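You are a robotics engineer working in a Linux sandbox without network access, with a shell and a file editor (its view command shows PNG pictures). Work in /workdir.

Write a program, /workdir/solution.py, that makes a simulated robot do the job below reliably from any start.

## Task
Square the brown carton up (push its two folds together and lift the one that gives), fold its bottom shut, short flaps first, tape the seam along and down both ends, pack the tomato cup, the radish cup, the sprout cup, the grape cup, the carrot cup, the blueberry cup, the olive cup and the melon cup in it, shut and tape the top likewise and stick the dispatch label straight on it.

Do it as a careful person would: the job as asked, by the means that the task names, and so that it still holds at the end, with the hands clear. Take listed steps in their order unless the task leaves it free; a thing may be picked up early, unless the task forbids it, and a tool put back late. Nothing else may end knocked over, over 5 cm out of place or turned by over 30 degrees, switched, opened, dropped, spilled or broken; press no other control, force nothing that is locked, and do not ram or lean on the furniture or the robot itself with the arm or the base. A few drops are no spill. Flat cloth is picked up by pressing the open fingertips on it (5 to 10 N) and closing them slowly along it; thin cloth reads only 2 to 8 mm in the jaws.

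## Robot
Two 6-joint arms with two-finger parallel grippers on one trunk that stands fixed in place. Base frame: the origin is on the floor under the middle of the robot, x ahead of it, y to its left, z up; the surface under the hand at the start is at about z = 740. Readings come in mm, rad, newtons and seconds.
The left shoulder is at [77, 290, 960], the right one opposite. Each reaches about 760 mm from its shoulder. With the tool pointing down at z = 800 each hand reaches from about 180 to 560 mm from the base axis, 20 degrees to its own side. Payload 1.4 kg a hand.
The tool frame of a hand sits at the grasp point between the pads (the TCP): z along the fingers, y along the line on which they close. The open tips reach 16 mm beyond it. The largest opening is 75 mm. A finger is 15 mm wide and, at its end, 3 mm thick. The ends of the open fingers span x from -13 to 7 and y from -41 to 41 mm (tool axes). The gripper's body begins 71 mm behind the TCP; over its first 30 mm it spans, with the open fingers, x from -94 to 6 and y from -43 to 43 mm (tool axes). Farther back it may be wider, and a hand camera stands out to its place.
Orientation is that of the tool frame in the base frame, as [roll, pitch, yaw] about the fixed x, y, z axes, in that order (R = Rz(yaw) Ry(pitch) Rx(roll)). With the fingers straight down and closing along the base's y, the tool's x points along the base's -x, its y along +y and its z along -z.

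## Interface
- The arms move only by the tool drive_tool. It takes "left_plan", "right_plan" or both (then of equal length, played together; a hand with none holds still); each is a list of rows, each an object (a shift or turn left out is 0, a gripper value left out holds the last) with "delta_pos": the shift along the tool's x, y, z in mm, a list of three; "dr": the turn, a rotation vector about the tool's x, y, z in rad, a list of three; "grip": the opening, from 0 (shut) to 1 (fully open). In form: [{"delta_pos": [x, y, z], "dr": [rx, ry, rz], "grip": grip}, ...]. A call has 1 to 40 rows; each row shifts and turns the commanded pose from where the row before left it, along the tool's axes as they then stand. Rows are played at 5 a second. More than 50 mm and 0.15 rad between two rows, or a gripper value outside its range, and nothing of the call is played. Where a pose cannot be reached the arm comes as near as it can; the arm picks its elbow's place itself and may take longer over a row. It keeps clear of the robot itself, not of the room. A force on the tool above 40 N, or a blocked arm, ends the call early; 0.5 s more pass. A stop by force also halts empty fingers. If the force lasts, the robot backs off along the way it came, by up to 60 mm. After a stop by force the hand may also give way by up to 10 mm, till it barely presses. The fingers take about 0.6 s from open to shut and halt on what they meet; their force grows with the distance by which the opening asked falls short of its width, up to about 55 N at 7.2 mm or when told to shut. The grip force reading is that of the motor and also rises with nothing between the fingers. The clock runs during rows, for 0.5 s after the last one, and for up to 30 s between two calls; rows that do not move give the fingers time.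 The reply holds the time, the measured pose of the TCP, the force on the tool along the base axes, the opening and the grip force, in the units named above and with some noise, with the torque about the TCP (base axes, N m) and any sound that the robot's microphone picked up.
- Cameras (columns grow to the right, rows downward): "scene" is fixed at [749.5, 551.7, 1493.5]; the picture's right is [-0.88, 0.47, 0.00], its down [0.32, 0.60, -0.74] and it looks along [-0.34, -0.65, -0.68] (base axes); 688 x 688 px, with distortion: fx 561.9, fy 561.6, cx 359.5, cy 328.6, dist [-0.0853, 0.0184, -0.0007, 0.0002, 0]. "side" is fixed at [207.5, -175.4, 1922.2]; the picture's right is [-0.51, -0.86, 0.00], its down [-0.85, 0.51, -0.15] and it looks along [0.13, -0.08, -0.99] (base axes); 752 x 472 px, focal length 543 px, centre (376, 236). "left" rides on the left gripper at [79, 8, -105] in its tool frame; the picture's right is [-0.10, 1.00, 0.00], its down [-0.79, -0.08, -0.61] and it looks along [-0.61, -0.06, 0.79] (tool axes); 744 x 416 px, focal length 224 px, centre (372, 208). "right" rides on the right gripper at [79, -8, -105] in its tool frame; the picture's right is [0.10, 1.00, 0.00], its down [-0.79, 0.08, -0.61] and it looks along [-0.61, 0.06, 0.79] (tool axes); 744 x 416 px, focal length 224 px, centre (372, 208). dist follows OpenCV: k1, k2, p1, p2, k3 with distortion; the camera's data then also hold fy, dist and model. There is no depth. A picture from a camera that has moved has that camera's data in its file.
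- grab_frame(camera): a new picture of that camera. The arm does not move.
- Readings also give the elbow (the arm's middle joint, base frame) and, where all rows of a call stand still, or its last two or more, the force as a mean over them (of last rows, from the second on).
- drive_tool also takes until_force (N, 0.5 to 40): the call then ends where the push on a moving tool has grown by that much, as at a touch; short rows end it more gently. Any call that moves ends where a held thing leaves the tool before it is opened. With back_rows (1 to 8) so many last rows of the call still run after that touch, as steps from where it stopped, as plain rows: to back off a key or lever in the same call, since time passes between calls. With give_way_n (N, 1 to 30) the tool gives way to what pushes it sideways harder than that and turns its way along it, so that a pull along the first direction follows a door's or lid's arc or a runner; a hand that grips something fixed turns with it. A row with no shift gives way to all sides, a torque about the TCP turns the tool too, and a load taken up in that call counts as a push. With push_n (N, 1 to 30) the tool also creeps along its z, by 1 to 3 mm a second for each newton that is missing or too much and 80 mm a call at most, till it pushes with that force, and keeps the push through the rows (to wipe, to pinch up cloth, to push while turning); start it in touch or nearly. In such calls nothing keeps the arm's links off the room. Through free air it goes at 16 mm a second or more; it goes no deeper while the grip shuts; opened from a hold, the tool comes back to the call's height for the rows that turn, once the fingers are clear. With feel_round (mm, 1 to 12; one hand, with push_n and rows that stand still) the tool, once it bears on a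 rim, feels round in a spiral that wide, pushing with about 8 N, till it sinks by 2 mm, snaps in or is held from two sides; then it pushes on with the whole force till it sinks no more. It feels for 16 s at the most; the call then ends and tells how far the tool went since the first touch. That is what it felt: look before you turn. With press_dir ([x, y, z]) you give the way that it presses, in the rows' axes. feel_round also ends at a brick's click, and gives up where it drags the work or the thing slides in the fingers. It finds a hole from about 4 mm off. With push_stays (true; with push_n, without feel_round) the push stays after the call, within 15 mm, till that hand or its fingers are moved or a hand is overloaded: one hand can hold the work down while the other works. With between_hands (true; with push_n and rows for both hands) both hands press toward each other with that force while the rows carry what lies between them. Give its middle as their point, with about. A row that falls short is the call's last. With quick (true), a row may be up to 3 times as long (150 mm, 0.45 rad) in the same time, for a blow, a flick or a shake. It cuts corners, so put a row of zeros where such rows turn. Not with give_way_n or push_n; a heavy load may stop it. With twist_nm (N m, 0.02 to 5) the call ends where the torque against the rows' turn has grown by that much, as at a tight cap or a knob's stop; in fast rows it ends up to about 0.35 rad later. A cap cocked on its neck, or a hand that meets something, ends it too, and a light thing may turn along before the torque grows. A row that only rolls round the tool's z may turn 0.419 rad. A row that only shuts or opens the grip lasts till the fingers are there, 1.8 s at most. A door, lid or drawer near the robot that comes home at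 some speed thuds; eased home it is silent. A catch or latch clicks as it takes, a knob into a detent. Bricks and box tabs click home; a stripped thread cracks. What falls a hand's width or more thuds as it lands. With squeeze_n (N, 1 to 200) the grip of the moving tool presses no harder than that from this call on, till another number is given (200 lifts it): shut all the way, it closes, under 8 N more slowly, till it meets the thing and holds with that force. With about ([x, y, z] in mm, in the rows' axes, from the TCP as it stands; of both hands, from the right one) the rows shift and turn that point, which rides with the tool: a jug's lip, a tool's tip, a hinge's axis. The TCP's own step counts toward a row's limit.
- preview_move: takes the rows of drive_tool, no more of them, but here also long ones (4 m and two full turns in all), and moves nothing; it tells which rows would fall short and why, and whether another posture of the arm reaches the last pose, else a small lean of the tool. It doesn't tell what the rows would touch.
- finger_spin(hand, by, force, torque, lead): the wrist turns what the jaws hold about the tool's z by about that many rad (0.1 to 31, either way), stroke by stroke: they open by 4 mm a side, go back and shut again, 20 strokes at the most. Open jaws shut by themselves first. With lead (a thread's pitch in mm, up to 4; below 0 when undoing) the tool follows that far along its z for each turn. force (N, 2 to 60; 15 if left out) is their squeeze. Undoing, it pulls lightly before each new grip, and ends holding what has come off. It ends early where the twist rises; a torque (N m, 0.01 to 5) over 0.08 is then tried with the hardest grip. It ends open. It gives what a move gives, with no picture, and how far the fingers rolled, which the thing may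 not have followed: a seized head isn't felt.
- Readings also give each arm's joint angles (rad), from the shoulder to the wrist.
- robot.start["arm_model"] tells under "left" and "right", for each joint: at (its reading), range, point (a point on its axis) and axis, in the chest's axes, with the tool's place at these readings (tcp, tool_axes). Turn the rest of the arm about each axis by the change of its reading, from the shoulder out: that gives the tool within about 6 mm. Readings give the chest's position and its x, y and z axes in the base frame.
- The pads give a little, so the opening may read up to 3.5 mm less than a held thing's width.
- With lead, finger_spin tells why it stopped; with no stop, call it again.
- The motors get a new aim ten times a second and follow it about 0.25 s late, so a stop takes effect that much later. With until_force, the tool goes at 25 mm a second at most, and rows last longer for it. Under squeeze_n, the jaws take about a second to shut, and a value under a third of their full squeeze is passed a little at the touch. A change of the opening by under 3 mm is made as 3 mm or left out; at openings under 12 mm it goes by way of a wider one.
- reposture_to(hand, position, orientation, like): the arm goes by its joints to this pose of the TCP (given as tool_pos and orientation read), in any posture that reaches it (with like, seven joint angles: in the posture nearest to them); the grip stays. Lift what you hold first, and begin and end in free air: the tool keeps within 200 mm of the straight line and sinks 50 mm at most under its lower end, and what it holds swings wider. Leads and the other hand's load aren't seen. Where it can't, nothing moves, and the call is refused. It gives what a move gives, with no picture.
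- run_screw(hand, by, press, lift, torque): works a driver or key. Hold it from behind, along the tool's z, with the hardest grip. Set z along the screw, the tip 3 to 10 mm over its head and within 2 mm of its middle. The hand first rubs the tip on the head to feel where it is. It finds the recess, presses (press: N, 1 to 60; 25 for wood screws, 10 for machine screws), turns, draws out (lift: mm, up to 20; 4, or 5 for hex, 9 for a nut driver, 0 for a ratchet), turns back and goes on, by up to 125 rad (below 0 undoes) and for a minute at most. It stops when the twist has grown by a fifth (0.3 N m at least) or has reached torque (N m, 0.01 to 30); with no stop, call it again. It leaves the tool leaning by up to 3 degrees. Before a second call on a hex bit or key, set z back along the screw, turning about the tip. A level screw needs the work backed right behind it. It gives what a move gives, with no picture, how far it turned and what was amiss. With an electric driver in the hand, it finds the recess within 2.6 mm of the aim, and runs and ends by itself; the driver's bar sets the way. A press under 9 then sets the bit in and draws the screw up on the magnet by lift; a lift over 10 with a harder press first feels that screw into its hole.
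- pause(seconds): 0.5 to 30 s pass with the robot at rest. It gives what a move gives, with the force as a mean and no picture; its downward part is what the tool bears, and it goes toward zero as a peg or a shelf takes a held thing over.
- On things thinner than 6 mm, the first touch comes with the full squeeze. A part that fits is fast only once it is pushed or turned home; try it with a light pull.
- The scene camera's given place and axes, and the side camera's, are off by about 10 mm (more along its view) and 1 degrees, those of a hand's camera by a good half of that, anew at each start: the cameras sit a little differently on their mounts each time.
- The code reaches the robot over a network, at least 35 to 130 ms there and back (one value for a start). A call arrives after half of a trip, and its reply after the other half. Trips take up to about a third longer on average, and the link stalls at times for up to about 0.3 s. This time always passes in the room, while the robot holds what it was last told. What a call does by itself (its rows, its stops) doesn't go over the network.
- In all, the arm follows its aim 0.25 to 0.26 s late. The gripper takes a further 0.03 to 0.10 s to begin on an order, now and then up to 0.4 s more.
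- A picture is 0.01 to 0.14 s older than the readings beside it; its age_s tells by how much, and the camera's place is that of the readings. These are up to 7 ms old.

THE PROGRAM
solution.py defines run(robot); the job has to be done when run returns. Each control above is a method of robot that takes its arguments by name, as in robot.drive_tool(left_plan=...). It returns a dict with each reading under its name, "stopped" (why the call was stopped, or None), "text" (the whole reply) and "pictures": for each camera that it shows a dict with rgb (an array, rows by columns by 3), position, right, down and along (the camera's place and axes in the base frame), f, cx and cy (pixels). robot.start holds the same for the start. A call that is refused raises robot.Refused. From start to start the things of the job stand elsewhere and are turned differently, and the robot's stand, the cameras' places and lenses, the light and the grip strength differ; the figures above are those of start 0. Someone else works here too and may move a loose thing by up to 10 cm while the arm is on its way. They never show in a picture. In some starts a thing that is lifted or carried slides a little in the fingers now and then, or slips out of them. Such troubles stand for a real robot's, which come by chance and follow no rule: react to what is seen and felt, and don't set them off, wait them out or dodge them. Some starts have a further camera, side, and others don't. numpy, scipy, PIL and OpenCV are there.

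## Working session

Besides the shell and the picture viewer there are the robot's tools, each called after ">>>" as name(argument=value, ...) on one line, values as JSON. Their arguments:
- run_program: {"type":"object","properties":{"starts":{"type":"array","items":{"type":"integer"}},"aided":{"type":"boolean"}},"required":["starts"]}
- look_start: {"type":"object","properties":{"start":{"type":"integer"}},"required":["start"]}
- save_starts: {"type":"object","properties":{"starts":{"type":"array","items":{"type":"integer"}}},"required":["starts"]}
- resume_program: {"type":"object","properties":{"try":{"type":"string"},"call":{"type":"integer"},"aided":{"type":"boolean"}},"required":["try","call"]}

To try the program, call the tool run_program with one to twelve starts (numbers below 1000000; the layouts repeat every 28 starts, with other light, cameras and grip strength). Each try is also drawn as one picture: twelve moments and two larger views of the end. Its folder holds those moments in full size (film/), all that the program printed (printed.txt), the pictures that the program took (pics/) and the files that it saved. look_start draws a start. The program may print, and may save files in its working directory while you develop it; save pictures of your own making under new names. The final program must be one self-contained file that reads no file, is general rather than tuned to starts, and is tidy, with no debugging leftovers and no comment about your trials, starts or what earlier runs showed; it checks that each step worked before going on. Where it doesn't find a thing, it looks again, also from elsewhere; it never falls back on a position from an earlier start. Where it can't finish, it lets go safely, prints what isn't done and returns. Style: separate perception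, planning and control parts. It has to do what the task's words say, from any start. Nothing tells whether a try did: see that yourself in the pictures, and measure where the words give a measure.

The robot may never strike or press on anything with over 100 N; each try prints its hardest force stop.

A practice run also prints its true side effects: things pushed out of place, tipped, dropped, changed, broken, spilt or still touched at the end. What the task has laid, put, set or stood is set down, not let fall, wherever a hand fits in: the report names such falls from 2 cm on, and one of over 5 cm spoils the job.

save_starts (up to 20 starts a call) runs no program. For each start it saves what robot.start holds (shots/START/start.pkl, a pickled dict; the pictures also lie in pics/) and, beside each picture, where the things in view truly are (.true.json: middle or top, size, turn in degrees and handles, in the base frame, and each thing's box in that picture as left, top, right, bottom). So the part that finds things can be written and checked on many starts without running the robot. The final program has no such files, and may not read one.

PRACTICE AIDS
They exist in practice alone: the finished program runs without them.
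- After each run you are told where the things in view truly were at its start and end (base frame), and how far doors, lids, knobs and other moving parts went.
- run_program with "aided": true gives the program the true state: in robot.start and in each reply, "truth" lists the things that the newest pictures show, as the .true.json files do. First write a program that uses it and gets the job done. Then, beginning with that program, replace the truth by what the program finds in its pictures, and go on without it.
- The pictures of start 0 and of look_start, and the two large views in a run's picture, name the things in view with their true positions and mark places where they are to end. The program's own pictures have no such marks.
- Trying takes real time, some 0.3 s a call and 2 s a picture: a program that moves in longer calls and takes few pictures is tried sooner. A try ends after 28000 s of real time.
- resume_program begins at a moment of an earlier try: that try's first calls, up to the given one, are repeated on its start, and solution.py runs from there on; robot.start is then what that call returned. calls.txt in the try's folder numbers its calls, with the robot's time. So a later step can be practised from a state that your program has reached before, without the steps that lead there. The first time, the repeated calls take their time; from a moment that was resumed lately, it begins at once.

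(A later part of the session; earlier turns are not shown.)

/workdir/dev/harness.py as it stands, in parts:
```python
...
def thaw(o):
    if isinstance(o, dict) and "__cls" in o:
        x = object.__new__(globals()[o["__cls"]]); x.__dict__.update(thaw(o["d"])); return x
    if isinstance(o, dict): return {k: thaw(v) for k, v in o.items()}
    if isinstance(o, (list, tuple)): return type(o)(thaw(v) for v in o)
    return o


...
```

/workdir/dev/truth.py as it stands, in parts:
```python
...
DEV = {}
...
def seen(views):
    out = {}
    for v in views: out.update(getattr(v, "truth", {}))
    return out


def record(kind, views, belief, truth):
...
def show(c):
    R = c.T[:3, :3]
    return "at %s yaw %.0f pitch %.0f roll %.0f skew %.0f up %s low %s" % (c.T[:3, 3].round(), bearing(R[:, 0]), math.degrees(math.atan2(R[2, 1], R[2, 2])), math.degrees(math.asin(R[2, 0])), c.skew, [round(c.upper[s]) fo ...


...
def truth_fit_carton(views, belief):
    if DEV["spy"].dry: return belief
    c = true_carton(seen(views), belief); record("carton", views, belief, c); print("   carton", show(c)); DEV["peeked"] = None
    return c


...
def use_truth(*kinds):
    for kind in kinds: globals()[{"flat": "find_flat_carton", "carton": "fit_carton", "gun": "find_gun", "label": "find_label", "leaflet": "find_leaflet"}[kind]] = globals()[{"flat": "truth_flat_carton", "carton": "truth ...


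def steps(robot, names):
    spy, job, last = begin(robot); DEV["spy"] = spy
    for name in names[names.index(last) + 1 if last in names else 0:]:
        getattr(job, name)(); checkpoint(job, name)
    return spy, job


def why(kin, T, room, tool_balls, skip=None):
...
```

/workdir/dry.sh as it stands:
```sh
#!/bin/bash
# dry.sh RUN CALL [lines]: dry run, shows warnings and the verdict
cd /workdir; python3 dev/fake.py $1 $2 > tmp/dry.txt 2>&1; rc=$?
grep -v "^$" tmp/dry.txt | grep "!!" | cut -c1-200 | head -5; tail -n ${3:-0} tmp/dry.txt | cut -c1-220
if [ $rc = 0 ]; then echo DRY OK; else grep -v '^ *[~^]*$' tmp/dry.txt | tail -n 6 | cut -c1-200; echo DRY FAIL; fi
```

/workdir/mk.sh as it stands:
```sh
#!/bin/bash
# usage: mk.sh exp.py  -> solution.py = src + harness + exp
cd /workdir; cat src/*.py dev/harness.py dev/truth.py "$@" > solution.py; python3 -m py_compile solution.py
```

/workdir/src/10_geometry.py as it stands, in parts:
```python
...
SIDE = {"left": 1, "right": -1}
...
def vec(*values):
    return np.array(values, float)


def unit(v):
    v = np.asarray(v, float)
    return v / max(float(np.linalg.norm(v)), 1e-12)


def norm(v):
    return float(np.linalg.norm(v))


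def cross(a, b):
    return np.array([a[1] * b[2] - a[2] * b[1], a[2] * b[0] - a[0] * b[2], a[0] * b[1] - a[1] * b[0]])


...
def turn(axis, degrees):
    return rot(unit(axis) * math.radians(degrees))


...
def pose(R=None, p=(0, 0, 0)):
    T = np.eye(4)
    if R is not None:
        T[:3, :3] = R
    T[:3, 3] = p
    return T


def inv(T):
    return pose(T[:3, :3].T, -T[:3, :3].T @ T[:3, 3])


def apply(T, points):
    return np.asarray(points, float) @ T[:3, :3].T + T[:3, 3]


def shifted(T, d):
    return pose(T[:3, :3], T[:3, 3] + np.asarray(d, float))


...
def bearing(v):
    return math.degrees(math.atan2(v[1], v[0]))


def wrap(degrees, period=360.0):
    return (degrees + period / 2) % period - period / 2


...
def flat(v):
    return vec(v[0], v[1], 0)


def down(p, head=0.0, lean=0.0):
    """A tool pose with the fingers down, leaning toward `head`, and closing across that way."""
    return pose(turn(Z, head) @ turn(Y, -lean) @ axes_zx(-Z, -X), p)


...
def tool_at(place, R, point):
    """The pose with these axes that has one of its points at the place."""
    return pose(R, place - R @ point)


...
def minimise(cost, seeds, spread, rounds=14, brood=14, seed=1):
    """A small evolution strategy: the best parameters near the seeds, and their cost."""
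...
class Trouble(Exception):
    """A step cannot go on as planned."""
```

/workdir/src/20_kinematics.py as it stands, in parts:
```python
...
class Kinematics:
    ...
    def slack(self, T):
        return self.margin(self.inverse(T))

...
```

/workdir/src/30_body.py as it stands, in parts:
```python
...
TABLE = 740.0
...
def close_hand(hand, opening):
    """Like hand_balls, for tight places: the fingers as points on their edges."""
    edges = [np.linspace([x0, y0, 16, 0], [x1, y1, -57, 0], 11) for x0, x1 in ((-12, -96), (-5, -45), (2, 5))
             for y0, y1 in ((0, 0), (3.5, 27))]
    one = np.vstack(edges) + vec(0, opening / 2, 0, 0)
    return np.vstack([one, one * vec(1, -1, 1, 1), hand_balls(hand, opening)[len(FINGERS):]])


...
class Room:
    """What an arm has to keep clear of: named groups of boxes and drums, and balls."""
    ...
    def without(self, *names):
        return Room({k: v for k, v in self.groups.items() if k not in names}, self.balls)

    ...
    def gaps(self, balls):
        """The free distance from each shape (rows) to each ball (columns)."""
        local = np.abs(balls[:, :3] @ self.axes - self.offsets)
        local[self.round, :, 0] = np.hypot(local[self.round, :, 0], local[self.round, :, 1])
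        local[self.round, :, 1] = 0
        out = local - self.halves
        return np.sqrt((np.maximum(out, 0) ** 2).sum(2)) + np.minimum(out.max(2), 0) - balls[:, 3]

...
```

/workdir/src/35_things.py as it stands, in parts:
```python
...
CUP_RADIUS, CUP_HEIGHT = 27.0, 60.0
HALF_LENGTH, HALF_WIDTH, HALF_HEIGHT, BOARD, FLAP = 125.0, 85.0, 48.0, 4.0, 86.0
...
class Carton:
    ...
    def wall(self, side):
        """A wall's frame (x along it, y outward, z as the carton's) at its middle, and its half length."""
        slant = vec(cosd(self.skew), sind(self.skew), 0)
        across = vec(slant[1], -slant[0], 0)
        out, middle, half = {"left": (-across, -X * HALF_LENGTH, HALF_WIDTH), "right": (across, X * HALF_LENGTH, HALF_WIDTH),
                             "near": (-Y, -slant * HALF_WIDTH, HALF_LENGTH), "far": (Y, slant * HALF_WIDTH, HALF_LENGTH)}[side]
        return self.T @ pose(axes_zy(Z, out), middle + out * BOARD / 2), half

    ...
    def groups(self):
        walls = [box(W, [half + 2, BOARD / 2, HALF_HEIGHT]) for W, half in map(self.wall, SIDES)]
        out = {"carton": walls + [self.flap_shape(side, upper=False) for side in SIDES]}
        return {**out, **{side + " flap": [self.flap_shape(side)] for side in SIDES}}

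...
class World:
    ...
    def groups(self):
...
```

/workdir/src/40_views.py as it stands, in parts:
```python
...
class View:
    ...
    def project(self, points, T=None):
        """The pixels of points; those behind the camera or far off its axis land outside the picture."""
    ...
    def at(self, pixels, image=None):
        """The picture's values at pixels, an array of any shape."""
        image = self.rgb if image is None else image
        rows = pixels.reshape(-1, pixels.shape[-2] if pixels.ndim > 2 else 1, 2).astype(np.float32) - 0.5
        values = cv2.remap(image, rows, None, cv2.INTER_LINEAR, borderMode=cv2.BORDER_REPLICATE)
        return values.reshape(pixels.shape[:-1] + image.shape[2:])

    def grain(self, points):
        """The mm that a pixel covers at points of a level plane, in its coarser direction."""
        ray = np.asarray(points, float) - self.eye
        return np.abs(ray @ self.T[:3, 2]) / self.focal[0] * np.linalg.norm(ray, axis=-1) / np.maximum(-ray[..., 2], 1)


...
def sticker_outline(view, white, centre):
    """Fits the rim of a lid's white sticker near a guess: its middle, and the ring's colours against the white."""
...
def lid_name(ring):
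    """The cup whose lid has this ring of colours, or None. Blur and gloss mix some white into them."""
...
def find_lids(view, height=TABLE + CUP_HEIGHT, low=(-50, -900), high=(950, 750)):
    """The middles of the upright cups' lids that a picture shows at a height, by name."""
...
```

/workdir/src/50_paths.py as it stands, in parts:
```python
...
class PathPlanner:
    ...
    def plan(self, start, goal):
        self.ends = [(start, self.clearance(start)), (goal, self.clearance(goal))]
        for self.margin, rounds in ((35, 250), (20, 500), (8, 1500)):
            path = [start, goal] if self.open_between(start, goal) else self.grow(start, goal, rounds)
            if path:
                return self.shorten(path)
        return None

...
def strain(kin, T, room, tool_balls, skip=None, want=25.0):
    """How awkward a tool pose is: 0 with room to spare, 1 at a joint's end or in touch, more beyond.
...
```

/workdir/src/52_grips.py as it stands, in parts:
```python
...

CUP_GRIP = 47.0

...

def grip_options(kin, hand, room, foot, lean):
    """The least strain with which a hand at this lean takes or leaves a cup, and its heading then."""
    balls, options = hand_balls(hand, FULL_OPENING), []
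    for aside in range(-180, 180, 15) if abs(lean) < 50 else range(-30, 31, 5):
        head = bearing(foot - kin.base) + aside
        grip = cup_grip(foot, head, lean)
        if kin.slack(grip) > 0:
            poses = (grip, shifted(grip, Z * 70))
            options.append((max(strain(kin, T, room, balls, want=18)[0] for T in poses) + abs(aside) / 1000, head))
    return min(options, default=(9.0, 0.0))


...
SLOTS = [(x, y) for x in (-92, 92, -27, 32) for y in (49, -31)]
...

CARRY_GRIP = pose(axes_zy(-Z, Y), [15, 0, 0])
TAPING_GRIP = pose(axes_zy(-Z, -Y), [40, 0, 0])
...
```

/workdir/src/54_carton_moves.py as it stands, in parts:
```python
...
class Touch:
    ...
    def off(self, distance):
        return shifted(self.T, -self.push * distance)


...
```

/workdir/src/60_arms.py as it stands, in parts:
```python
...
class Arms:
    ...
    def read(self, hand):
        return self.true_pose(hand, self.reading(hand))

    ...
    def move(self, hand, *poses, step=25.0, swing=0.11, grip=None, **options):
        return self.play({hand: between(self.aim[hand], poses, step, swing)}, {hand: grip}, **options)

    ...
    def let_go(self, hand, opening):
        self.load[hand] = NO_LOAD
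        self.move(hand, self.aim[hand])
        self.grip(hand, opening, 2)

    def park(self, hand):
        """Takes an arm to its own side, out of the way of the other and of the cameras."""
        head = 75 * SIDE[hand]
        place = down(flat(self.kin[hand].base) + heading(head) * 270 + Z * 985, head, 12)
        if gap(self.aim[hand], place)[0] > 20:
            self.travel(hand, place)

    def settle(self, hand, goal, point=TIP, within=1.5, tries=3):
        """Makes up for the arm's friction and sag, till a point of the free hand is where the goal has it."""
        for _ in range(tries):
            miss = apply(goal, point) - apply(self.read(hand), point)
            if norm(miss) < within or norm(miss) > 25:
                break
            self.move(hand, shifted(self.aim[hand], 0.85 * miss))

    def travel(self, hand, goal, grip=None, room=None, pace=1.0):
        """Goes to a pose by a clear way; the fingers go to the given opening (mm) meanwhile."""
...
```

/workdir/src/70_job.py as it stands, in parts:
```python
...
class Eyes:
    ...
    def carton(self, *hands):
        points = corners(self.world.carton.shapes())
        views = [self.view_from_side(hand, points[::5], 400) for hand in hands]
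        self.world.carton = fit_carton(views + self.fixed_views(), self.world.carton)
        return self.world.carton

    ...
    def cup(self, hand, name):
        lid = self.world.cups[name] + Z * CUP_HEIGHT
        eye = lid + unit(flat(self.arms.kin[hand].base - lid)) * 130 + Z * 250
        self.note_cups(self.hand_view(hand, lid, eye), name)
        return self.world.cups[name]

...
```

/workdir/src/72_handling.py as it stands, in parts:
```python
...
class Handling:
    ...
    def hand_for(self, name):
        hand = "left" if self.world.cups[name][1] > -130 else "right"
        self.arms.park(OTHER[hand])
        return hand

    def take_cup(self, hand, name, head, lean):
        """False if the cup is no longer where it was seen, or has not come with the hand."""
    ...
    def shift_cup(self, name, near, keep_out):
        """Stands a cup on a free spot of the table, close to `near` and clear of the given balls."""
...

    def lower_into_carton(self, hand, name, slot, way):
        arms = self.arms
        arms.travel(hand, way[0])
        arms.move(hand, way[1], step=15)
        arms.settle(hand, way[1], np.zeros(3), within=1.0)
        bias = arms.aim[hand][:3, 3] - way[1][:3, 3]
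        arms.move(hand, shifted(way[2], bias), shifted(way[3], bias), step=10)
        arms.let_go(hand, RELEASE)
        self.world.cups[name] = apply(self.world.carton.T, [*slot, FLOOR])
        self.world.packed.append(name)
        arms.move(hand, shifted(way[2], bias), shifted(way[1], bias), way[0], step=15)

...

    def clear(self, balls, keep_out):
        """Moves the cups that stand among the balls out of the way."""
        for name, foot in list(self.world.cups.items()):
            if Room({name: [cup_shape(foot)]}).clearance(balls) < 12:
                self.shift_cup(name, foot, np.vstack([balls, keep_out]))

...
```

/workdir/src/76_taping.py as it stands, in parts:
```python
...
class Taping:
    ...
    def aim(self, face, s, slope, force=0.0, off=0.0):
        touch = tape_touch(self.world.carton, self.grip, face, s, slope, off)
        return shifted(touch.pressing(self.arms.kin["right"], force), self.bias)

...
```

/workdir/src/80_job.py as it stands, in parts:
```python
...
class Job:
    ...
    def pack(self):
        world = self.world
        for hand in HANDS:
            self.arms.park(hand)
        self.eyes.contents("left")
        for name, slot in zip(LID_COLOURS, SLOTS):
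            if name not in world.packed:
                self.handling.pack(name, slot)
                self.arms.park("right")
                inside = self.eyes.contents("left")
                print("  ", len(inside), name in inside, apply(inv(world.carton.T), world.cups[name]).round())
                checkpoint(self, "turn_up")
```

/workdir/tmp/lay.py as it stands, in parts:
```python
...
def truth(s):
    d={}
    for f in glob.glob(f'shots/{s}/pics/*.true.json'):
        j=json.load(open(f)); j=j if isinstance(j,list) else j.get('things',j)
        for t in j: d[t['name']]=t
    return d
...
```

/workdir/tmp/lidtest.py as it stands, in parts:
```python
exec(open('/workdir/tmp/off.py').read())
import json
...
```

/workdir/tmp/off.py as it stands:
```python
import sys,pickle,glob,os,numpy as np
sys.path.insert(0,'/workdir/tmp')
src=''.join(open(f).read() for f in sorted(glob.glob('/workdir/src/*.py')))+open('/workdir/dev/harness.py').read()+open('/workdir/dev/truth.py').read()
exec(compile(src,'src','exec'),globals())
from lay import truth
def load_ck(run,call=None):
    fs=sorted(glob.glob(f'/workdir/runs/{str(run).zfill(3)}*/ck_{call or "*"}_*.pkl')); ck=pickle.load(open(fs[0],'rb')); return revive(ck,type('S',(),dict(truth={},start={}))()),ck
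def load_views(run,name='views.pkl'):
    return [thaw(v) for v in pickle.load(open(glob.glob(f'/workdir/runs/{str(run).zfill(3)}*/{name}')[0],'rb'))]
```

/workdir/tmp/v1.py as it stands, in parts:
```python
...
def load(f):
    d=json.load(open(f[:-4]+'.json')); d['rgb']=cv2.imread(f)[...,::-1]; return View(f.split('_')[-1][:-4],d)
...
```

```bash
cd /workdir; python3 - <<'E'
s=open('src/52_grips.py').read()
a=s.index('CUP_GRIP = 47.0'); b=s.index('def grip_options')
s=s[:a]+'''LID_SKIRT = 55.0


def cup_grip(foot, head, lean):
    """The pads on the lid of an upright cup. A hand that leans far takes it with its very ends."""
    return tool_at(foot + Z * LID_SKIRT, down(foot, head, lean)[:3, :3], vec(-6, 0, np.interp(abs(lean), [35, 65], [2, 9])))


'''+s[b:]
a=s.index('SLOTS = '); b=s.index('CARRY_GRIP =')
s=s[:a]+'''SLOTS = [(-92, 1), (-92, -1), (90, 1), (90, -1), (-54, 0), (6, 1), (6, -1), (49, 0)]
FLOOR, RELEASE = -42.0, 61.0
BESIDE_MIDDLE, AT_WALL = 21.0, HALF_WIDTH - CUP_RADIUS


def slot_foot(carton, slot, offset=AT_WALL):
    """A slot is a place along the carton and a side of it. The floor lies lower between the short flaps."""
    return apply(carton.T, [slot[0], slot[1] * offset, FLOOR - (BOARD if abs(slot[0]) < HALF_LENGTH - FLAP else 0)])


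def plan_packing(kin, hand, room, carton, slot, lean):
    """How a hand at this lean stands a cup in the carton, as near to its slot as the open fingers fit:
    the strain, the hand's heading, and its poses from above the flaps down."""
    foot, fingers, plans = slot_foot(carton, slot, BESIDE_MIDDLE), close_hand(hand, RELEASE), []
    inward, outward = flat(carton.T[:3, 3] - foot), turn(cross(foot - kin.base, Z), 12)
    for aside in (0, -5, 5):
        head = bearing(carton.T[:3, 0] * SIDE[hand]) + aside
        grip = cup_grip(np.zeros(3), head, lean)
        way = [pose(outward, foot + Z * 190 + 0.35 * inward) @ grip] \\
            + [shifted(grip, foot + Z * up + inward * share) for up, share in ((80, 0.08), (36, 0), (0, 0))]
        value = max(strain(kin, way[-1], room, fingers, want=9)[0], *[1 - kin.slack(T) / 0.25 for T in way[:2]])
        plans.append((value + abs(aside) / 100, head, way))
    return min(plans, key=lambda plan: plan[0])


def plan_cup_into(kin, hand, room, carton, foot, slot):
    """The best (strain, lean, heading at the cup, heading in the carton, poses there) by which to pack a cup."""
    middle, plans = np.interp(slot[0] * SIDE[hand], [-92, -54, 0, 50, 90], [-38, -20, 8, 32, 48]), []
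    for lean in middle + vec(-8, -4, 0, 4, 8):
        value, head = grip_options(kin, hand, room, foot, lean)
        there, *rest = plan_packing(kin, hand, room, carton, slot, lean)
        plans.append((max(value, there) + 0.1 * min(value, there) + abs(lean) / 400, lean, head, *rest))
    return min(plans, key=lambda plan: plan[0])


def plan_nudge(carton, slot, head, lean):
    """The poses by which the backs of the shut fingers slide a cup from beside the middle to the wall."""
    push = carton.T[:3, 1] * slot[1]

    def behind_cup(offset, up, roll):
        R = turn(cross(push, Z), roll) @ down(push, head, lean)[:3, :3]
        place = slot_foot(carton, slot, offset - CUP_RADIUS) + Z * (LID_SKIRT + up)
        return tool_at(place, R, vec(-12, 8 * np.sign(R[:, 1] @ push), 2))

    return [behind_cup(*key) for key in ((BESIDE_MIDDLE - 4, 38, 4), (BESIDE_MIDDLE - 3, 3, 4), (38, -6, 12),
                                         (AT_WALL + 1, -8, 18), (48, -4, 14), (42, 45, 4))]


'''+s[b:]
open('src/52_grips.py','w').write(s)

s=open('src/72_handling.py').read()
a=s.index('    def lower_into_carton'); b=s.index('    def clear(')
s=s[:a]+'''    def lower_into_carton(self, hand, name, slot, lean, head, way):
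        arms, world = self.arms, self.world
        arms.travel(hand, way[0])
        arms.move(hand, way[1], step=15)
        arms.settle(hand, way[1], np.zeros(3), within=1.0)
        bias = arms.aim[hand][:3, 3] - way[1][:3, 3]
        arms.move(hand, shifted(way[2], bias), shifted(way[3], bias - Z * 2), step=10)
        arms.let_go(hand, RELEASE)
        world.cups[name] = slot_foot(world.carton, slot)
        world.packed.append(name)
        arms.move(hand, shifted(way[2], bias), step=15)
        if slot[1]:
            nudge = plan_nudge(world.carton, slot, head, lean)
            arms.move(hand, nudge[0], step=12, grip=0)
            arms.settle(hand, nudge[0], within=1.0)
            bias = arms.aim[hand][:3, 3] - nudge[0][:3, 3]
            arms.move(hand, *[shifted(T, bias) for T in nudge[1:]], step=7)
        arms.move(hand, way[1], way[0], step=15)

    def pack(self, name, slot):
        """Stands a cup in a slot of the carton, if need be by way of a handier spot on the table."""
        arms, world, relays = self.arms, self.world, 0
        for _ in range(6):
            hand = self.hand_for(name)
            foot = self.eyes.cup(hand, name)
            kin, room = arms.kin[hand], arms.room(hand).without(name)
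            value, lean, head, *rest = plan_cup_into(kin, hand, room, world.carton, foot, slot)
            print("  pack", name, round(value, 2), round(lean), round(grip_options(kin, hand, room, foot, lean)[0], 2), why(kin, rest[1][-1], room, close_hand(hand, RELEASE)))
            if relays < 2 and grip_options(kin, hand, room, foot, lean)[0] > 0.8:
                self.shift_cup(name, flat(kin.base) + X * (340 - 40 * relays) + Z * TABLE, np.zeros((0, 4)))
                relays += 1
            elif value < 1.5 and self.take_cup(hand, name, head, lean):
                return self.lower_into_carton(hand, name, slot, lean, *rest)
        raise Trouble("there is no way to pack the %s cup" % name)

'''+s[b:]
open('src/72_handling.py','w').write(s)

s=open('src/80_job.py').read()
s=s.replace('''apply(inv(world.carton.T), world.cups[name]).round())''','''apply(inv(world.carton.T), world.cups[name]).round(), cups_in(self))''')
open('src/80_job.py','w').write(s)
open('dev/truth.py','a').write('''

def cups_in(job):
    c = job.world.carton
    return " ".join("%s%s%s" % (n[:2], apply(inv(c.T), k["centre"])[:2].round().astype(int), "t%d" % k["tilt"] if k["tilt"] else "") for n, k in DEV["spy"].truth.items() if n.endswith(" cup") and abs(apply(inv(c.T), k["centre"])[0]) < 130)
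''')
s=open('dev/truth.py').read()
s=s.replace('''record("carton", views, belief, c); print("   carton", show(c));''','''record("carton", views, belief, c); DEV.get("quiet") or print("   carton", show(c));''')
open('dev/truth.py','w').write(s)
E
cat > dev/x4.py <<'E'

def run(robot):
    use_truth("flat", "carton", "gun", "label", "leaflet"); DEV["quiet"] = 1
    spy, job = steps(robot, ["lay_down", "turn_up", "pack"])
E
./mk.sh dev/x4.py; time ./dry.sh 83 309 40
```

```text
  pack tomato 2.35 -30 0.21 j3 0.19 far flap/b144 1 arm 344
  pack tomato 2.35 -30 0.21 j3 0.19 far flap/b144 1 arm 344
  pack tomato 2.35 -30 0.21 j3 0.19 far flap/b144 1 arm 344
  pack tomato 2.35 -30 0.21 j3 0.19 far flap/b144 1 arm 344
  pack tomato 2.35 -30 0.21 j3 0.19 far flap/b144 1 arm 344
  pack tomato 2.35 -30 0.21 j3 0.19 far flap/b144 1 arm 344
Traceback (most recent call last):
  File "/workdir/dev/fake.py", line 43, in <module>
    G['run'](robot)
    ~~~~~~~~^^^^^^^
  File "solution.py", line 2243, in run
    spy, job = steps(robot, ["lay_down", "turn_up", "pack"])
               ~~~~~^^^^^^^^^^^^^^^^^^^^^^^^^^^^^^^^^^^^^^^^
  File "solution.py", line 2201, in steps
    getattr(job, name)(); checkpoint(job, name)
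    ~~~~~~~~~~~~~~~~~~^^
  File "solution.py", line 1982, in pack
    self.handling.pack(name, slot)
    ~~~~~~~~~~~~~~~~~~^^^^^^^^^^^^
  File "solution.py", line 1665, in pack
    raise Trouble("there is no way to pack the %s cup" % name)
sol.Trouble: there is no way to pack the tomato cup
    getattr(job, name)(); checkpoint(job, name)
  File "solution.py", line 1982, in pack
    self.handling.pack(name, slot)
  File "solution.py", line 1665, in pack
    raise Trouble("there is no way to pack the %s cup" % name)
sol.Trouble: there is no way to pack the tomato cup
DRY FAIL
real	0m3.064s
user	0m3.056s
sys	0m0.172s
```

```bash
cd /workdir; cat > tmp/q3.py <<'E'
exec(open('/workdir/tmp/off.py').read())
job,ck=load_ck(83,309); w=job.world; w.cups={}; c=w.carton
for i,slot in enumerate(SLOTS):
    hand='right' if i==1 else 'left'; kin=job.arms.kin[hand]; room=Room(w.groups())
    mid=np.interp(slot[0] * SIDE[hand], [-92, -54, 0, 50, 90], [-38, -20, 8, 32, 48])
    for lean in mid+vec(-8,0,8):
        v,head,way=plan_packing(kin,hand,room,c,slot,lean)
        s='%s %d v%.2f h%d %s slack %.2f %.2f'%(slot,lean,v,head,why(kin,way[-1],room,close_hand(hand,RELEASE)),kin.slack(way[0]),kin.slack(way[1]))
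        if slot[1]: s+=' N '+' '.join(why(kin,T,room,close_hand(hand,0)).split(' ',2)[-1].replace(' flap','') for T in plan_nudge(c,slot,head,lean)[1:4:2])
        print(s)
    w.cups[str(i)]=slot_foot(c,slot)
E
python3 tmp/q3.py
```

```text
(-92, 1) -46 v37.00 h-90 unreachable slack -9.00 -9.00 N right/b145 3 right/b144 3
(-92, 1) -38 v37.00 h-90 j3 -0.16 far flap/b144 -6 slack -9.00 -9.00 N carton/b55 14 left/b143 8
(-92, 1) -30 v2.25 h-95 j3 0.19 far flap/b144 1 slack -0.30 -0.09 N left/b143 5 left/b143 -10
(-92, -1) 40 v0.98 h90 j4 1.00 left flap/b87 0 slack 0.92 1.00 N left/b87 4 far/b144 -2
(-92, -1) 48 v0.29 h90 j4 0.90 near flap/b21 6 slack 0.80 0.89 N 0/b101 5 far/b144 -2
(-92, -1) 56 v0.29 h95 j4 0.72 near flap/b21 7 slack 0.61 0.71 N far/b144 -2 far/b144 -14
(90, 1) 40 v0.63 h-90 j4 1.07 right flap/b87 3 slack 1.02 1.01 N right/b87 7 right/b87 7
(90, 1) 48 v0.47 h-90 j4 0.97 far flap/b21 5 slack 0.91 0.96 N near/b135 15 0/b143 2
(90, 1) 56 v0.47 h-85 j4 0.94 far flap/b21 5 slack 0.87 0.94 N near/b146 7 near/b146 -14
(90, -1) 40 v0.81 h-90 j4 1.11 right flap/b87 2 slack 1.04 1.10 N 2/b35 5 far/b144 3
(90, -1) 48 v0.29 h-90 j4 1.01 near flap/b87 6 slack 0.93 1.00 N 2/b35 5 far/b144 3
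(90, -1) 56 v0.29 h-90 j4 0.92 near flap/b87 6 slack 0.82 0.90 N 2/b35 5 carton/b143 -3
(-54, 0) -28 v37.00 h-90 j3 0.02 right flap/b144 -8 slack -9.00 -9.00
(-54, 0) -20 v1.43 h-95 j3 0.30 1/b123 6 slack -0.09 0.02
(-54, 0) -12 v2.09 h-95 j3 0.47 left flap/b143 -9 slack 0.10 0.20
(6, 1) 2 v0.35 h-90 j3 0.55 far flap/b21 6 slack 0.30 0.27 N left/b143 14 left/b143 14
(6, 1) 10 v0.40 h-90 j3 0.74 left flap/b143 5 slack 0.48 0.48 N left/b143 1 left/b143 1
(6, 1) 18 v1.60 h-95 j3 0.89 left flap/b143 -5 slack 0.62 0.63 N left/b143 -10 left/b143 -10
(6, -1) 2 v0.29 h-90 j3 0.66 near flap/b87 6 slack 0.35 0.39 N 5/b35 5 far/b144 -13
(6, -1) 10 v0.29 h-90 j3 0.84 near flap/b87 6 slack 0.53 0.58 N left/b143 -1 far/b144 -9
(6, -1) 18 v1.43 h-95 j3 0.99 left flap/b143 -3 slack 0.66 0.72 N left/b143 -10 far/b144 -10
(49, 0) 23 v0.48 h-90 j3 1.00 3/b79 5 slack 0.74 0.74
(49, 0) 31 v0.42 h-90 j4 1.17 3/b78 5 slack 0.92 0.94
(49, 0) 39 v0.49 h-90 j4 1.06 4/b143 5 slack 1.01 1.06
```

```bash
cd /workdir; python3 - <<'E'
s=open('src/52_grips.py').read()
s=s.replace("for aside in (0, -5, 5):","for aside in range(-24, 25, 3):")
a=s.index('def plan_nudge'); b=s.index('CARRY_GRIP =')
s=s[:a]+'''def plan_nudge(kin, hand, room, carton, slot, head, lean):
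    """The poses by which the backs of the shut fingers slide a cup from beside the middle to the wall.
    The more they roll toward it, the lower they meet it."""
    push, fingers = carton.T[:3, 1] * slot[1], close_hand(hand, 0)

    def behind_cup(p, offset, up, roll):
        R = turn(cross(push, Z), roll) @ down(push, *p[:2])[:3, :3]
        place = slot_foot(carton, slot, offset - CUP_RADIUS) + Z * (LID_SKIRT + up)
        return tool_at(place, R, vec(-12, 8 * np.sign(R[:, 1] @ push), 2))

    def poses(p):
        return [behind_cup(p, *key) for key in ((BESIDE_MIDDLE - 4, 38, p[2]), (BESIDE_MIDDLE - 3, 3, p[2]),
                                                (40, -6, p[2:].mean()), (AT_WALL + 1, -8, p[3]), (42, 45, p[2]))]

    def trouble(p):
        crowded = max(strain(kin, T, room, fingers, want=9)[0] for T in poses(p))
        return max(crowded, 0.4) + abs(wrap(p[0] - bearing(carton.T[:3, 0]), 180)) / 60 + (abs(p[2] - 5) + abs(p[3] - 16)) / 100

    return poses(minimise(trouble, [(head, lean, 4, roll) for roll in (4, 10, 16)], (4, 3, 2, 3), rounds=10)[0])


'''+s[b:]
s=s.replace("[-38, -20, 8, 32, 48]","[-30, -19, 4, 31, 47]").replace("vec(-8, -4, 0, 4, 8)","vec(-4, -2, 0, 2, 5)")
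open('src/52_grips.py','w').write(s)
s=open('src/72_handling.py').read()
s=s.replace('''        world.cups[name] = slot_foot(world.carton, slot)
        world.packed.append(name)
''','')
s=s.replace("plan_nudge(world.carton, slot, head, lean)","plan_nudge(arms.kin[hand], hand, arms.room(hand), world.carton, slot, head, lean)")
s=s.replace('''        arms.move(hand, way[1], way[0], step=15)
''','''        world.cups[name] = slot_foot(world.carton, slot)
        world.packed.append(name)
        arms.move(hand, way[1], way[0], step=15)
''')
open('src/72_handling.py','w').write(s)
s=open('tmp/q3.py').read()
s=s.replace("[-38, -20, 8, 32, 48]","[-30, -19, 4, 31, 47]").replace("vec(-8,0,8)","vec(-3,2)").replace("plan_nudge(c,","plan_nudge(kin,hand,room,c,").replace("split(' ',2)[-1].replace(' flap','')","replace(' flap','')+' r%d'%math.degrees(math.asin(abs(T[2,1])))")
open('tmp/q3.py','w').write(s)
E
python3 tmp/q3.py
```

```text
(-92, 1) -33 v1.14 h-114 j3 0.45 carton/b121 6 slack 0.02 0.19 N j3 0.27 carton/b135 4 r1 j3 0.39 left/b143 4 r12
(-92, 1) -28 v1.18 h-114 j3 0.51 left flap/b143 0 slack 0.09 0.25 N j3 0.29 near/b135 3 r1 j3 0.31 left/b143 2 r5
(-92, -1) 44 v0.29 h90 j4 0.95 near flap/b21 6 slack 0.86 0.94 N j4 0.86 0/b101 5 r5 j4 0.76 far/b144 5 r15
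(-92, -1) 49 v0.29 h90 j4 0.88 near flap/b21 6 slack 0.78 0.87 N j4 0.79 0/b101 5 r5 j4 0.71 far/b144 5 r15
(90, 1) 44 v0.46 h-90 j4 1.02 far flap/b21 5 slack 0.96 1.01 N j4 1.15 right/b87 9 r5 j4 1.24 0/b143 6 r15
(90, 1) 49 v0.54 h-90 j4 0.96 0/b143 4 slack 0.89 0.95 N j4 1.11 near/b135 12 r5 j4 1.20 0/b143 5 r16
(90, -1) 44 v0.29 h-90 j4 1.06 near flap/b87 6 slack 0.98 1.05 N j4 0.96 2/b35 5 r4 j4 0.86 far/b144 9 r15
(90, -1) 49 v0.29 h-90 j4 1.00 near flap/b87 6 slack 0.91 0.99 N j4 0.90 2/b35 5 r4 j4 0.81 far/b144 9 r15
(-54, 0) -22 v1.18 h-105 j3 0.37 carton/b87 2 slack -0.01 0.11
(-54, 0) -17 v0.88 h-105 j3 0.46 1/b123 2 slack 0.09 0.19
(6, 1) 4 v0.35 h-90 j3 0.58 far flap/b21 6 slack 0.33 0.31 N j3 0.79 left/b143 12 r4 j3 0.98 left/b143 12 r15
(6, 1) 9 v0.37 h-90 j3 0.70 far flap/b21 6 slack 0.45 0.44 N j3 0.83 left/b143 9 r5 j3 1.03 left/b143 9 r16
(6, -1) 4 v0.29 h-90 j3 0.69 near flap/b87 6 slack 0.38 0.43 N j3 0.50 5/b35 5 r4 j3 0.47 far/b144 5 r12
(6, -1) 9 v0.29 h-90 j3 0.81 near flap/b87 6 slack 0.49 0.54 N j3 0.52 5/b35 5 r5 j3 0.50 far/b144 5 r13
(49, 0) 27 v0.43 h-90 j3 1.09 3/b78 5 slack 0.83 0.84
(49, 0) 32 v0.42 h-90 j4 1.15 3/b78 5 slack 0.94 0.96
```

```bash
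cd /workdir; python3 - <<'E'
s=open('src/52_grips.py').read()
a=s.index('SLOTS = '); b=s.index('CARRY_GRIP =')
s=s[:a]+'''SLOTS = [((-84, 21), (-93, 58)), ((-88, -21), (-95, -58)), ((87, 21), (94, 58)), ((87, -21), (94, -58)),
         ((-50, 0),), ((11, 21), (1, 58)), ((11, -21), (1, -58)), ((48, 0),)]
FLOOR, RELEASE = -42.0, 61.0


def on_floor(carton, spot):
    """The floor lies lower between the short flaps."""
    return apply(carton.T, [*spot, FLOOR - (BOARD if abs(spot[0]) < HALF_LENGTH - FLAP else 0)])


def plan_packing(kin, hand, room, carton, spot, lean):
    """How a hand at this lean stands a cup near a spot in the carton: the strain, and its poses from above the flaps down."""
    fingers, things = close_hand(hand, RELEASE), room.without("table")

    def way_in(p):
        foot = on_floor(carton, spot + p[1:])
        inward, outward = flat(carton.T[:3, 3] - foot), turn(cross(foot - kin.base, Z), 18)
        grip = cup_grip(np.zeros(3), bearing(carton.T[:3, 0] * SIDE[hand]) + p[0], lean)
        return [pose(outward, foot + Z * 190 + 0.2 * inward) @ grip] \\
            + [shifted(grip, foot + Z * up + inward * share) for up, share in ((80, 0.08), (36, 0), (0, 0))]

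    def trouble(p):
        way, cup = way_in(p), np.append(on_floor(carton, spot + p[1:]) + Z * 50, CUP_RADIUS)
        value = max(strain(kin, way[-1], room, fingers, want=9)[0], *[1 - kin.slack(T) / 0.25 for T in way[:2]],
                    1 - things.gaps(cup[None]).min() / 9)
        return value + abs(p[0]) / 150 + norm(p[1:]) / 30

    p, value = minimise(trouble, [(aside, 0, 0) for aside in range(-24, 25, 8)], (4, 1.5, 1.5), rounds=10)
    return value, way_in(p)


def plan_cup_into(kin, hand, room, carton, foot, spot):
    """The best (strain, lean, heading at the cup, poses in the carton) by which to pack a cup."""
    middle, plans = np.interp(spot[0] * SIDE[hand], [-85, -50, 10, 50, 88], [-27, -16, 6, 31, 45]), []
    for lean in middle + vec(-3, 0, 4):
        value, head = grip_options(kin, hand, room, foot, lean)
        there, way = plan_packing(kin, hand, room, carton, spot, lean)
        plans.append((max(value, there) + 0.1 * min(value, there) + abs(lean) / 400, lean, head, way))
    return min(plans, key=lambda plan: plan[0])


def plan_nudge(kin, hand, room, start, goal):
    """The poses by which the backs of the shut fingers slide a cup from beside the carton's middle to its wall, where
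    open fingers do not fit. The more they roll toward the cup, the lower they meet it."""
    push, fingers = unit(goal - start), close_hand(hand, 0)
    across = cross(push, Z)
    head = bearing(across * np.sign(across @ (start - kin.base)))

    def behind_cup(p, foot, up, roll):
        R = turn(across, roll) @ down(foot, head + p[0], p[1])[:3, :3]
        return tool_at(foot - push * CUP_RADIUS + Z * (LID_SKIRT + up), R, vec(-12, 8 * np.sign(R[:, 1] @ push), 2))

    def poses(p):
        keys = (start - 4 * push, 38, p[2]), (start - 3 * push, 3, p[2]), ((start + goal) / 2, -6, p[2:].mean()), (goal, -8, p[3])
        return [behind_cup(p, *key) for key in (*keys, (goal - 16 * push, 45, p[2]))]

    def trouble(p):
        crowded = max(strain(kin, T, room, fingers, want=9)[0] for T in poses(p)[1:4])
        return max(crowded, 0.4) + abs(p[0]) / 50 + (abs(p[2] - 5) + abs(p[3] - 16)) / 100

    return poses(minimise(trouble, [(0, lean, 4, roll) for lean in (5, 40) for roll in (6, 14)], (3, 4, 2, 3), rounds=12)[0])


'''+s[b:]
open('src/52_grips.py','w').write(s)

s=open('src/72_handling.py').read()
a=s.index('    def lower_into_carton'); b=s.index('    def clear(')
s=s[:a]+'''    def reach_into_carton(self, hand, poses, **options):
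        """Finds out on the first of the poses how far the hand is off, and makes up for it on the others."""
        arms = self.arms
        arms.move(hand, poses[0], step=15)
        arms.settle(hand, poses[0], np.zeros(3), within=1.0)
        bias = arms.aim[hand][:3, 3] - poses[0][:3, 3]
        arms.move(hand, *[shifted(T, bias) for T in poses[1:]], **options)

    def lower_into_carton(self, hand, name, slot, way):
        arms, world = self.arms, self.world
        arms.travel(hand, way[0])
        self.reach_into_carton(hand, [*way[1:3], shifted(way[3], -Z * 2)], step=10)
        arms.let_go(hand, RELEASE)
        arms.move(hand, shifted(arms.aim[hand], Z * 38), way[1], step=15)
        start = apply(way[3], vec(-6, 0, 2)) * [1, 1, 0] + on_floor(world.carton, slot[0]) * Z
        if len(slot) > 1:
            if hand == "left" and slot[0][0] < -60:
                arms.move(hand, way[0])
                arms.park(hand)
                hand = "right"
            poses = plan_nudge(arms.kin[hand], hand, arms.room(hand), start, on_floor(world.carton, slot[1]))
            arms.travel(hand, shifted(poses[0], Z * 45), grip=0)
            self.reach_into_carton(hand, poses, step=7)
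        world.cups[name] = on_floor(world.carton, slot[-1])
        world.packed.append(name)
        arms.move(hand, shifted(arms.aim[hand], Z * 40))

    def pack(self, name, slot):
        """Stands a cup in a slot of the carton, if need be by way of a handier spot on the table."""
        arms, world, relays = self.arms, self.world, 0
        for _ in range(6):
            hand = self.hand_for(name)
            foot = self.eyes.cup(hand, name)
            kin, room = arms.kin[hand], arms.room(hand).without(name)
            value, lean, head, way = plan_cup_into(kin, hand, room, world.carton, foot, vec(*slot[0]))
            print("  pack", name, round(value, 2), round(lean), round(grip_options(kin, hand, room, foot, lean)[0], 2), why(kin, way[-1], room, close_hand(hand, RELEASE)))
            if relays < 2 and grip_options(kin, hand, room, foot, lean)[0] > 0.8:
                self.shift_cup(name, flat(kin.base) + X * (340 - 40 * relays) + Z * TABLE, np.zeros((0, 4)))
                relays += 1
            elif value < 1.5 and self.take_cup(hand, name, head, lean):
                return self.lower_into_carton(hand, name, slot, way)
        raise Trouble("there is no way to pack the %s cup" % name)

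'''+s[b:]
open('src/72_handling.py','w').write(s)
E
cat > tmp/q3.py <<'E'
exec(open('/workdir/tmp/off.py').read())
job,ck=load_ck(83,309); w=job.world; w.cups={}; c=w.carton
for i,slot in enumerate(SLOTS):
    hand='right' if i==1 else 'left'; kin=job.arms.kin[hand]; room=Room(w.groups())
    lean=np.interp(slot[0][0] * SIDE[hand], [-85, -50, 10, 50, 88], [-27, -16, 6, 31, 45])
    v,way=plan_packing(kin,hand,room,c,vec(*slot[0]),lean)
    s='%s %d v%.2f h%d %s %s slack %.2f %.2f'%(slot[0],lean,v,bearing(way[-1][:3,1])-90,apply(inv(c.T)@way[-1],vec(-6,0,2))[:2].round(),why(kin,way[-1],room,close_hand(hand,RELEASE)),kin.slack(way[0]),kin.slack(way[1]))
    if len(slot)>1:
        hand='right' if slot[0][0]<-60 else 'left'; kin=job.arms.kin[hand]
        s+=' N '+' '.join(why(kin,T,room,close_hand(hand,0)).replace(' flap','')+' r%d'%math.degrees(math.asin(abs(T[2,1]))) for T in plan_nudge(kin,hand,room,on_floor(c,slot[0]),on_floor(c,slot[1]))[1:4:2])
    print(s)
    w.cups[str(i)]=on_floor(c,slot[-1])
E
python3 tmp/q3.py; ./mk.sh dev/x4.py; time ./dry.sh 83 309 30 | grep -v "^==\|False"
```

```text
(-84, 21) -26 v0.55 h-114 [-79.  20.] j3 0.49 left flap/b143 7 slack 0.31 0.24 N j4 0.87 near/b134 18 r4 j4 0.94 carton/b143 6 r16
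(-88, -21) 45 v0.09 h-269 [-85. -18.] j4 0.93 near flap/b21 9 slack 0.84 0.92 N j4 0.94 0/b78 6 r5 j4 0.83 carton/b121 20 r16
(87, 21) 44 v0.14 h-90 [87. 17.] j4 1.01 far flap/b21 9 slack 0.95 1.00 N j4 1.09 right/b21 9 r4 j4 1.18 0/b143 6 r15
(87, -21) 44 v0.10 h-90 [ 84. -18.] j4 1.04 near flap/b87 9 slack 0.97 1.03 N j4 1.14 2/b12 6 r4 j4 1.00 right/b87 6 r16
(-50, 0) -16 v0.43 h-102 [-49.  -0.] j3 0.44 carton/b87 6 slack 0.29 0.17
(11, 21) 6 v0.11 h-90 [12. 18.] j3 0.63 far flap/b65 9 slack 0.59 0.37 N j3 0.91 near/b133 13 r5 j3 1.06 left/b143 14 r16
(11, -21) 6 v0.16 h-89 [ 10. -19.] j3 0.73 near flap/b131 8 slack 0.62 0.47 N j3 0.38 5/b57 4 r4 j3 0.30 far/b144 6 r14
(48, 0) 29 v0.05 h-89 [47.  0.] j3 1.15 2/b13 9 slack 1.07 0.90
441 826.9 lower_into_car:1672 L[391  25 927] e[0 0 0] a0 F[0 0 0] o61.0 !! left margin 0.01 q=[0.89, 0.89, 0.82, 1.53, 1.8, -0.85]
  pack tomato 0.38 -30 0.17 j3 0.48 carton/b87 8 arm 325
  pack radish 0.2 42 0.0 j4 0.97 near flap/b65 9 arm 358
  pack sprout 0.24 42 0.0 j4 1.04 far flap/b21 9 arm 355
  pack grape 0.21 42 0.0 j4 1.08 near flap/b131 9 arm 331
  pack carrot 9.08 -16 9.0 j3 0.44 carton/b87 6 arm 321
  pack carrot 0.48 -16 0.03 j3 0.44 carton/b87 6 arm 321
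441 826.9 lower_into_car:1672 L[391  25 927] e[0 0 0] a0 F[0 0 0] o61.0 !! left margin 0.01 q=[0.89, 0.89, 0.82, 1.53, 1.8, -0.85]
  pack blueberry 0.14 11 0.0 j3 0.73 far flap/b65 9 arm 351
  pack olive 9.02 4 9.0 j3 0.66 near flap/b131 8 arm 313
  pack olive 0.16 4 0.0 j3 0.66 near flap/b131 8 arm 313
  pack melon 9.08 27 9.0 j3 1.08 blueberry/b58 9 arm 350
  pack melon 0.08 34 0.0 j4 1.14 olive/b125 9 arm 358
DRY OK
real	0m22.263s
user	0m21.545s
sys	0m0.611s
```

>>> resume_program(try="083_start11", call=309, aided=true)

```text
start 11: the program crashed; ended at 918 s after 172 calls; force stops 0; side effects: none; picture: runs/084_start11/film.png
truly, at the start (base frame, mm): brown carton middle [435.0, 65.0, 742.0], turned -90.0 degrees; tomato cup middle [408.0, 251.0, 770.0], turned 72.0 degrees; brown carton inside top [393.0, 65.0, 828.0], turned -90.0 degrees; radish cup middle [323.0, -532.0, 770.0], turned 174.0 degrees; sprout cup middle [404.0, 373.0, 770.0], turned 97.0 degrees; grape cup middle [504.0, 273.0, 770.0], turned 157.0 degrees; carrot cup middle [660.0, 352.0, 770.0], turned 110.0 degrees; blueberry cup middle [569.0, 384.0, 770.0], turned 164.0 degrees; olive cup middle [620.0, 210.0, 770.0], turned -94.0 degrees; melon cup middle [778.0, 278.0, 770.0], turned -145.0 degrees; dispatch label middle [510.0, -475.0, 815.0], turned -90.0 degrees; brown carton back bottom flap middle [344.0, -105.0, 752.0], turned to 0.0 degrees (shut 90.0, open 0.0); brown carton front bottom flap middle [344.0, 65.0, 742.0], turned to 0.0 degrees (shut 90.0, open 0.0); brown carton left bottom flap middle [348.0, 105.0, 749.0], turned to 0.0 degrees (shut 90.0, open 0.0); brown carton back wall middle [435.0, -105.0, 752.0], turned to 178.0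 degrees (shut 90.0, open 0.0); brown carton left wall middle [435.0, 105.0, 749.0], turned to 2.0 degrees (shut 90.0, open 0.0)
truly, at the end (base frame, mm): brown carton middle [478.0, -25.0, 790.0], turned -89.0 degrees; tomato cup middle [438.0, 73.0, 777.0], turned 31.0 degrees; brown carton inside top [391.0, -26.0, 748.0], turned -89.0 degrees; radish cup middle [338.0, 74.0, 777.0], turned -62.0 degrees; sprout cup middle [445.0, -112.0, 777.0], turned -12.0 degrees; grape cup middle [343.0, -113.0, 777.0], turned 65.0 degrees; carrot cup middle [392.0, 29.0, 777.0], turned 33.0 degrees; blueberry cup middle [412.0, -34.0, 774.0], turned 64.0 degrees; olive cup middle [620.0, 210.0, 770.0], turned -94.0 degrees; melon cup middle [778.0, 278.0, 770.0], turned -145.0 degrees; dispatch label middle [510.0, -475.0, 815.0], turned -90.0 degrees; brown carton front top flap middle [477.0, -25.0, 881.0], turned to 1.2 degrees (shut 90.0, open 0.0); brown carton back top flap middle [305.0, -21.0, 881.0], turned to 1.1 degrees (shut 90.0, open 0.0); brown carton right top flap middle [392.0, -150.0, 877.0], turned to 0.0 degrees (shut 90.0, open 0.0); brown carton left top flap middle [390.0, 103.0, 877.0], turned to 0.9 degrees (shut 90.0, open 0.0); brown carton back wall middle [304.0, -21.0, 790.0], turned to 87.9 degrees (shut 90.0, open 0.0)
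truly, parts that move: brown carton back bottom flap turns from 90 (shut) to 0 (open) degrees: 0 at the start, 0 to 90.2 on the way, 90.1 at the end; brown carton front bottom flap turns from 90 (shut) to 0 (open) degrees: 0 at the start, 0 to 90.3 on the way, 90.2 at the end; brown carton left bottom flap turns from 90 (shut) to 0 (open) degrees: 0 at the start, 0 to 93.6 on the way, 89.9 at the end; brown carton back wall turns from 90 (shut) to 0 (open) degrees: 178 at the start, 87.9 to 178 on the way, 87.9 at the end; brown carton left wall turns from 90 (shut) to 0 (open) degrees: 2 at the start, 2 to 92.1 on the way, 92.1 at the end; brown carton right wall turns from 90 (shut) to 0 (open) degrees: 92.1 at the start, 92.1 to 92.1 on the way, 92.1 at the end; brown carton right bottom flap turns from 90 (shut) to 0 (open) degrees: 91.2 at the start, 89.9 to 91.2 on the way, 89.9 at the end; brown carton left top flap turns from 90 (shut) to 0 (open) degrees: 0.9 at the start, 0.9 to 0.9 on the way, 0.9 at the end
  pack tomato 0.39 -30 0.22 j3 0.48 carton/b87 8 arm 326
   0 False [-93.  58. -42.] to[-95  48]
== turn_up done: call 345, t 682
  pack radish 0.24 42 0.0 j4 0.98 near flap/b21 9 arm 358
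   0 False [-95. -58. -42.] to[-95  48] ra[-98 -52]
== turn_up done: call 372, t 742
  pack sprout 0.23 42 0.0 j4 1.05 far flap/b21 9 arm 358
   2 True [ 95.  54. -42.] to[-95  48] ra[-98 -52] sp[90 53]
== turn_up done: call 399, t 787
  pack grape 0.39 42 0.0 j4 1.10 sprout/b35 7 arm 332
   2 True [ 93. -48. -42.] to[-95  48] ra[-98 -52] sp[90 53] gr[ 89 -49]
== turn_up done: call 425, t 831
  pack carrot 9.08 -16 9.0 j3 0.44 carton/b87 6 arm 323
  pack carrot 0.48 -16 0.04 j3 0.44 carton/b87 6 arm 323
   3 True [-47.   3. -42.] to[-95  48] ra[-98 -52] sp[90 53] gr[ 89 -49] ca[-52   2]
== turn_up done: call 462, t 886
  pack blueberry 0.24 11 0.0 j3 0.72 far flap/b65 8 arm 352
Traceback (most recent call last):
  File "solution.py", line 2266, in run
    spy, job = steps(robot, ["lay_down", "turn_up", "pack"])
               ~~~~~^^^^^^^^^^^^^^^^^^^^^^^^^^^^^^^^^^^^^^^^
  File "solution.py", line 2224, in steps
    getattr(job, name)(); checkpoint(job, name)
    ~~~~~~~~~~~~~~~~~~^^
  File "solution.py", line 2005, in pack
    self.handling.pack(name, slot)
    ~~~~~~~~~~~~~~~~~~^^^^^^^^^^^^
  File "solution.py", line 1687, in pack
    return self.lower_into_carton(hand, name, slot, way)
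           ~~~~~~~~~~~~~~~~~~~~~~^^^^^^^^^^^^^^^^^^^^^^^
  File "solution.py", line 1668, in lower_into_carton
    arms.travel(hand, shifted(poses[0], Z * 45), grip=0)
    ~~~~~~~~~~~^^^^^^^^^^^^^^^^^^^^^^^^^^^^^^^^^^^^^^^^^
  File "solution.py", line 1464, in travel
    raise Trouble("something is in the %s arm's way" % hand)
<run_path>.Trouble: something is in the left arm's way
```

```bash
cd /workdir; cat > tmp/q2.py <<'E'
exec(open('/workdir/tmp/off.py').read())
r=thaw(pickle.load(open(glob.glob('/workdir/runs/084*/rec_carton_462.pkl')[0],'rb'))); v=r['views'][0]; v.rgb=v.rgb.astype(np.float32); t=seen(r['views'])
print(v.eye, {n:p.round() for n,p in find_lids(v,807).items()})
white=v.rgb.min(2)
for n,k in t.items():
    if n.endswith(' cup') and k['centre'][2]>772:
        p=vec(*k['centre'])+Z*30; o=sticker_outline(v,white,p)
        print(n,p,v.grain(p).round(1), o and (o[0].round(1),np.median(o[1],0).round(2).tolist(),round(o[2],1),lid_name(o[1])), v.at(v.project(p[None]+X*12)).round())
cv2.imwrite('tmp/m.png',cv2.resize(np.clip(v.rgb[0:220,120:500,::-1],0,255).astype(np.uint8),None,fx=2,fy=2,interpolation=cv2.INTER_CUBIC))
E
python3 tmp/q2.py
```

```text
[ 370.7   -7.  1141.7] {'tomato': array([440.,  68., 807.]), 'carrot': array([393.,  24., 807.]), 'sprout': array([ 446., -118.,  807.])}
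tomato cup [438.  73. 807.] 1.3 (array([439.7,  68.5, 807. ]), [0.6200000047683716, 0.15000000596046448, 0.10000000149011612], np.float64(19.4), 'tomato') [[98. 92. 78.]]
radish cup [338.  74. 807.] 1.4 None [[100.  95.  81.]]
sprout cup [ 445. -112.  807.] 1.5 (array([ 445.8, -118.2,  807. ]), [0.25999999046325684, 0.49000000953674316, 0.2199999988079071], np.float64(19.4), 'sprout') [[178. 173. 150.]]
grape cup [ 343. -113.  807.] 1.6 None [[144. 135. 114.]]
carrot cup [392.  29. 807.] 1.3 (array([393.4,  24.1, 807. ]), [0.9100000262260437, 0.49000000953674316, 0.20999999344348907], np.float64(19.5), 'carrot') [[192. 183. 162.]]
```

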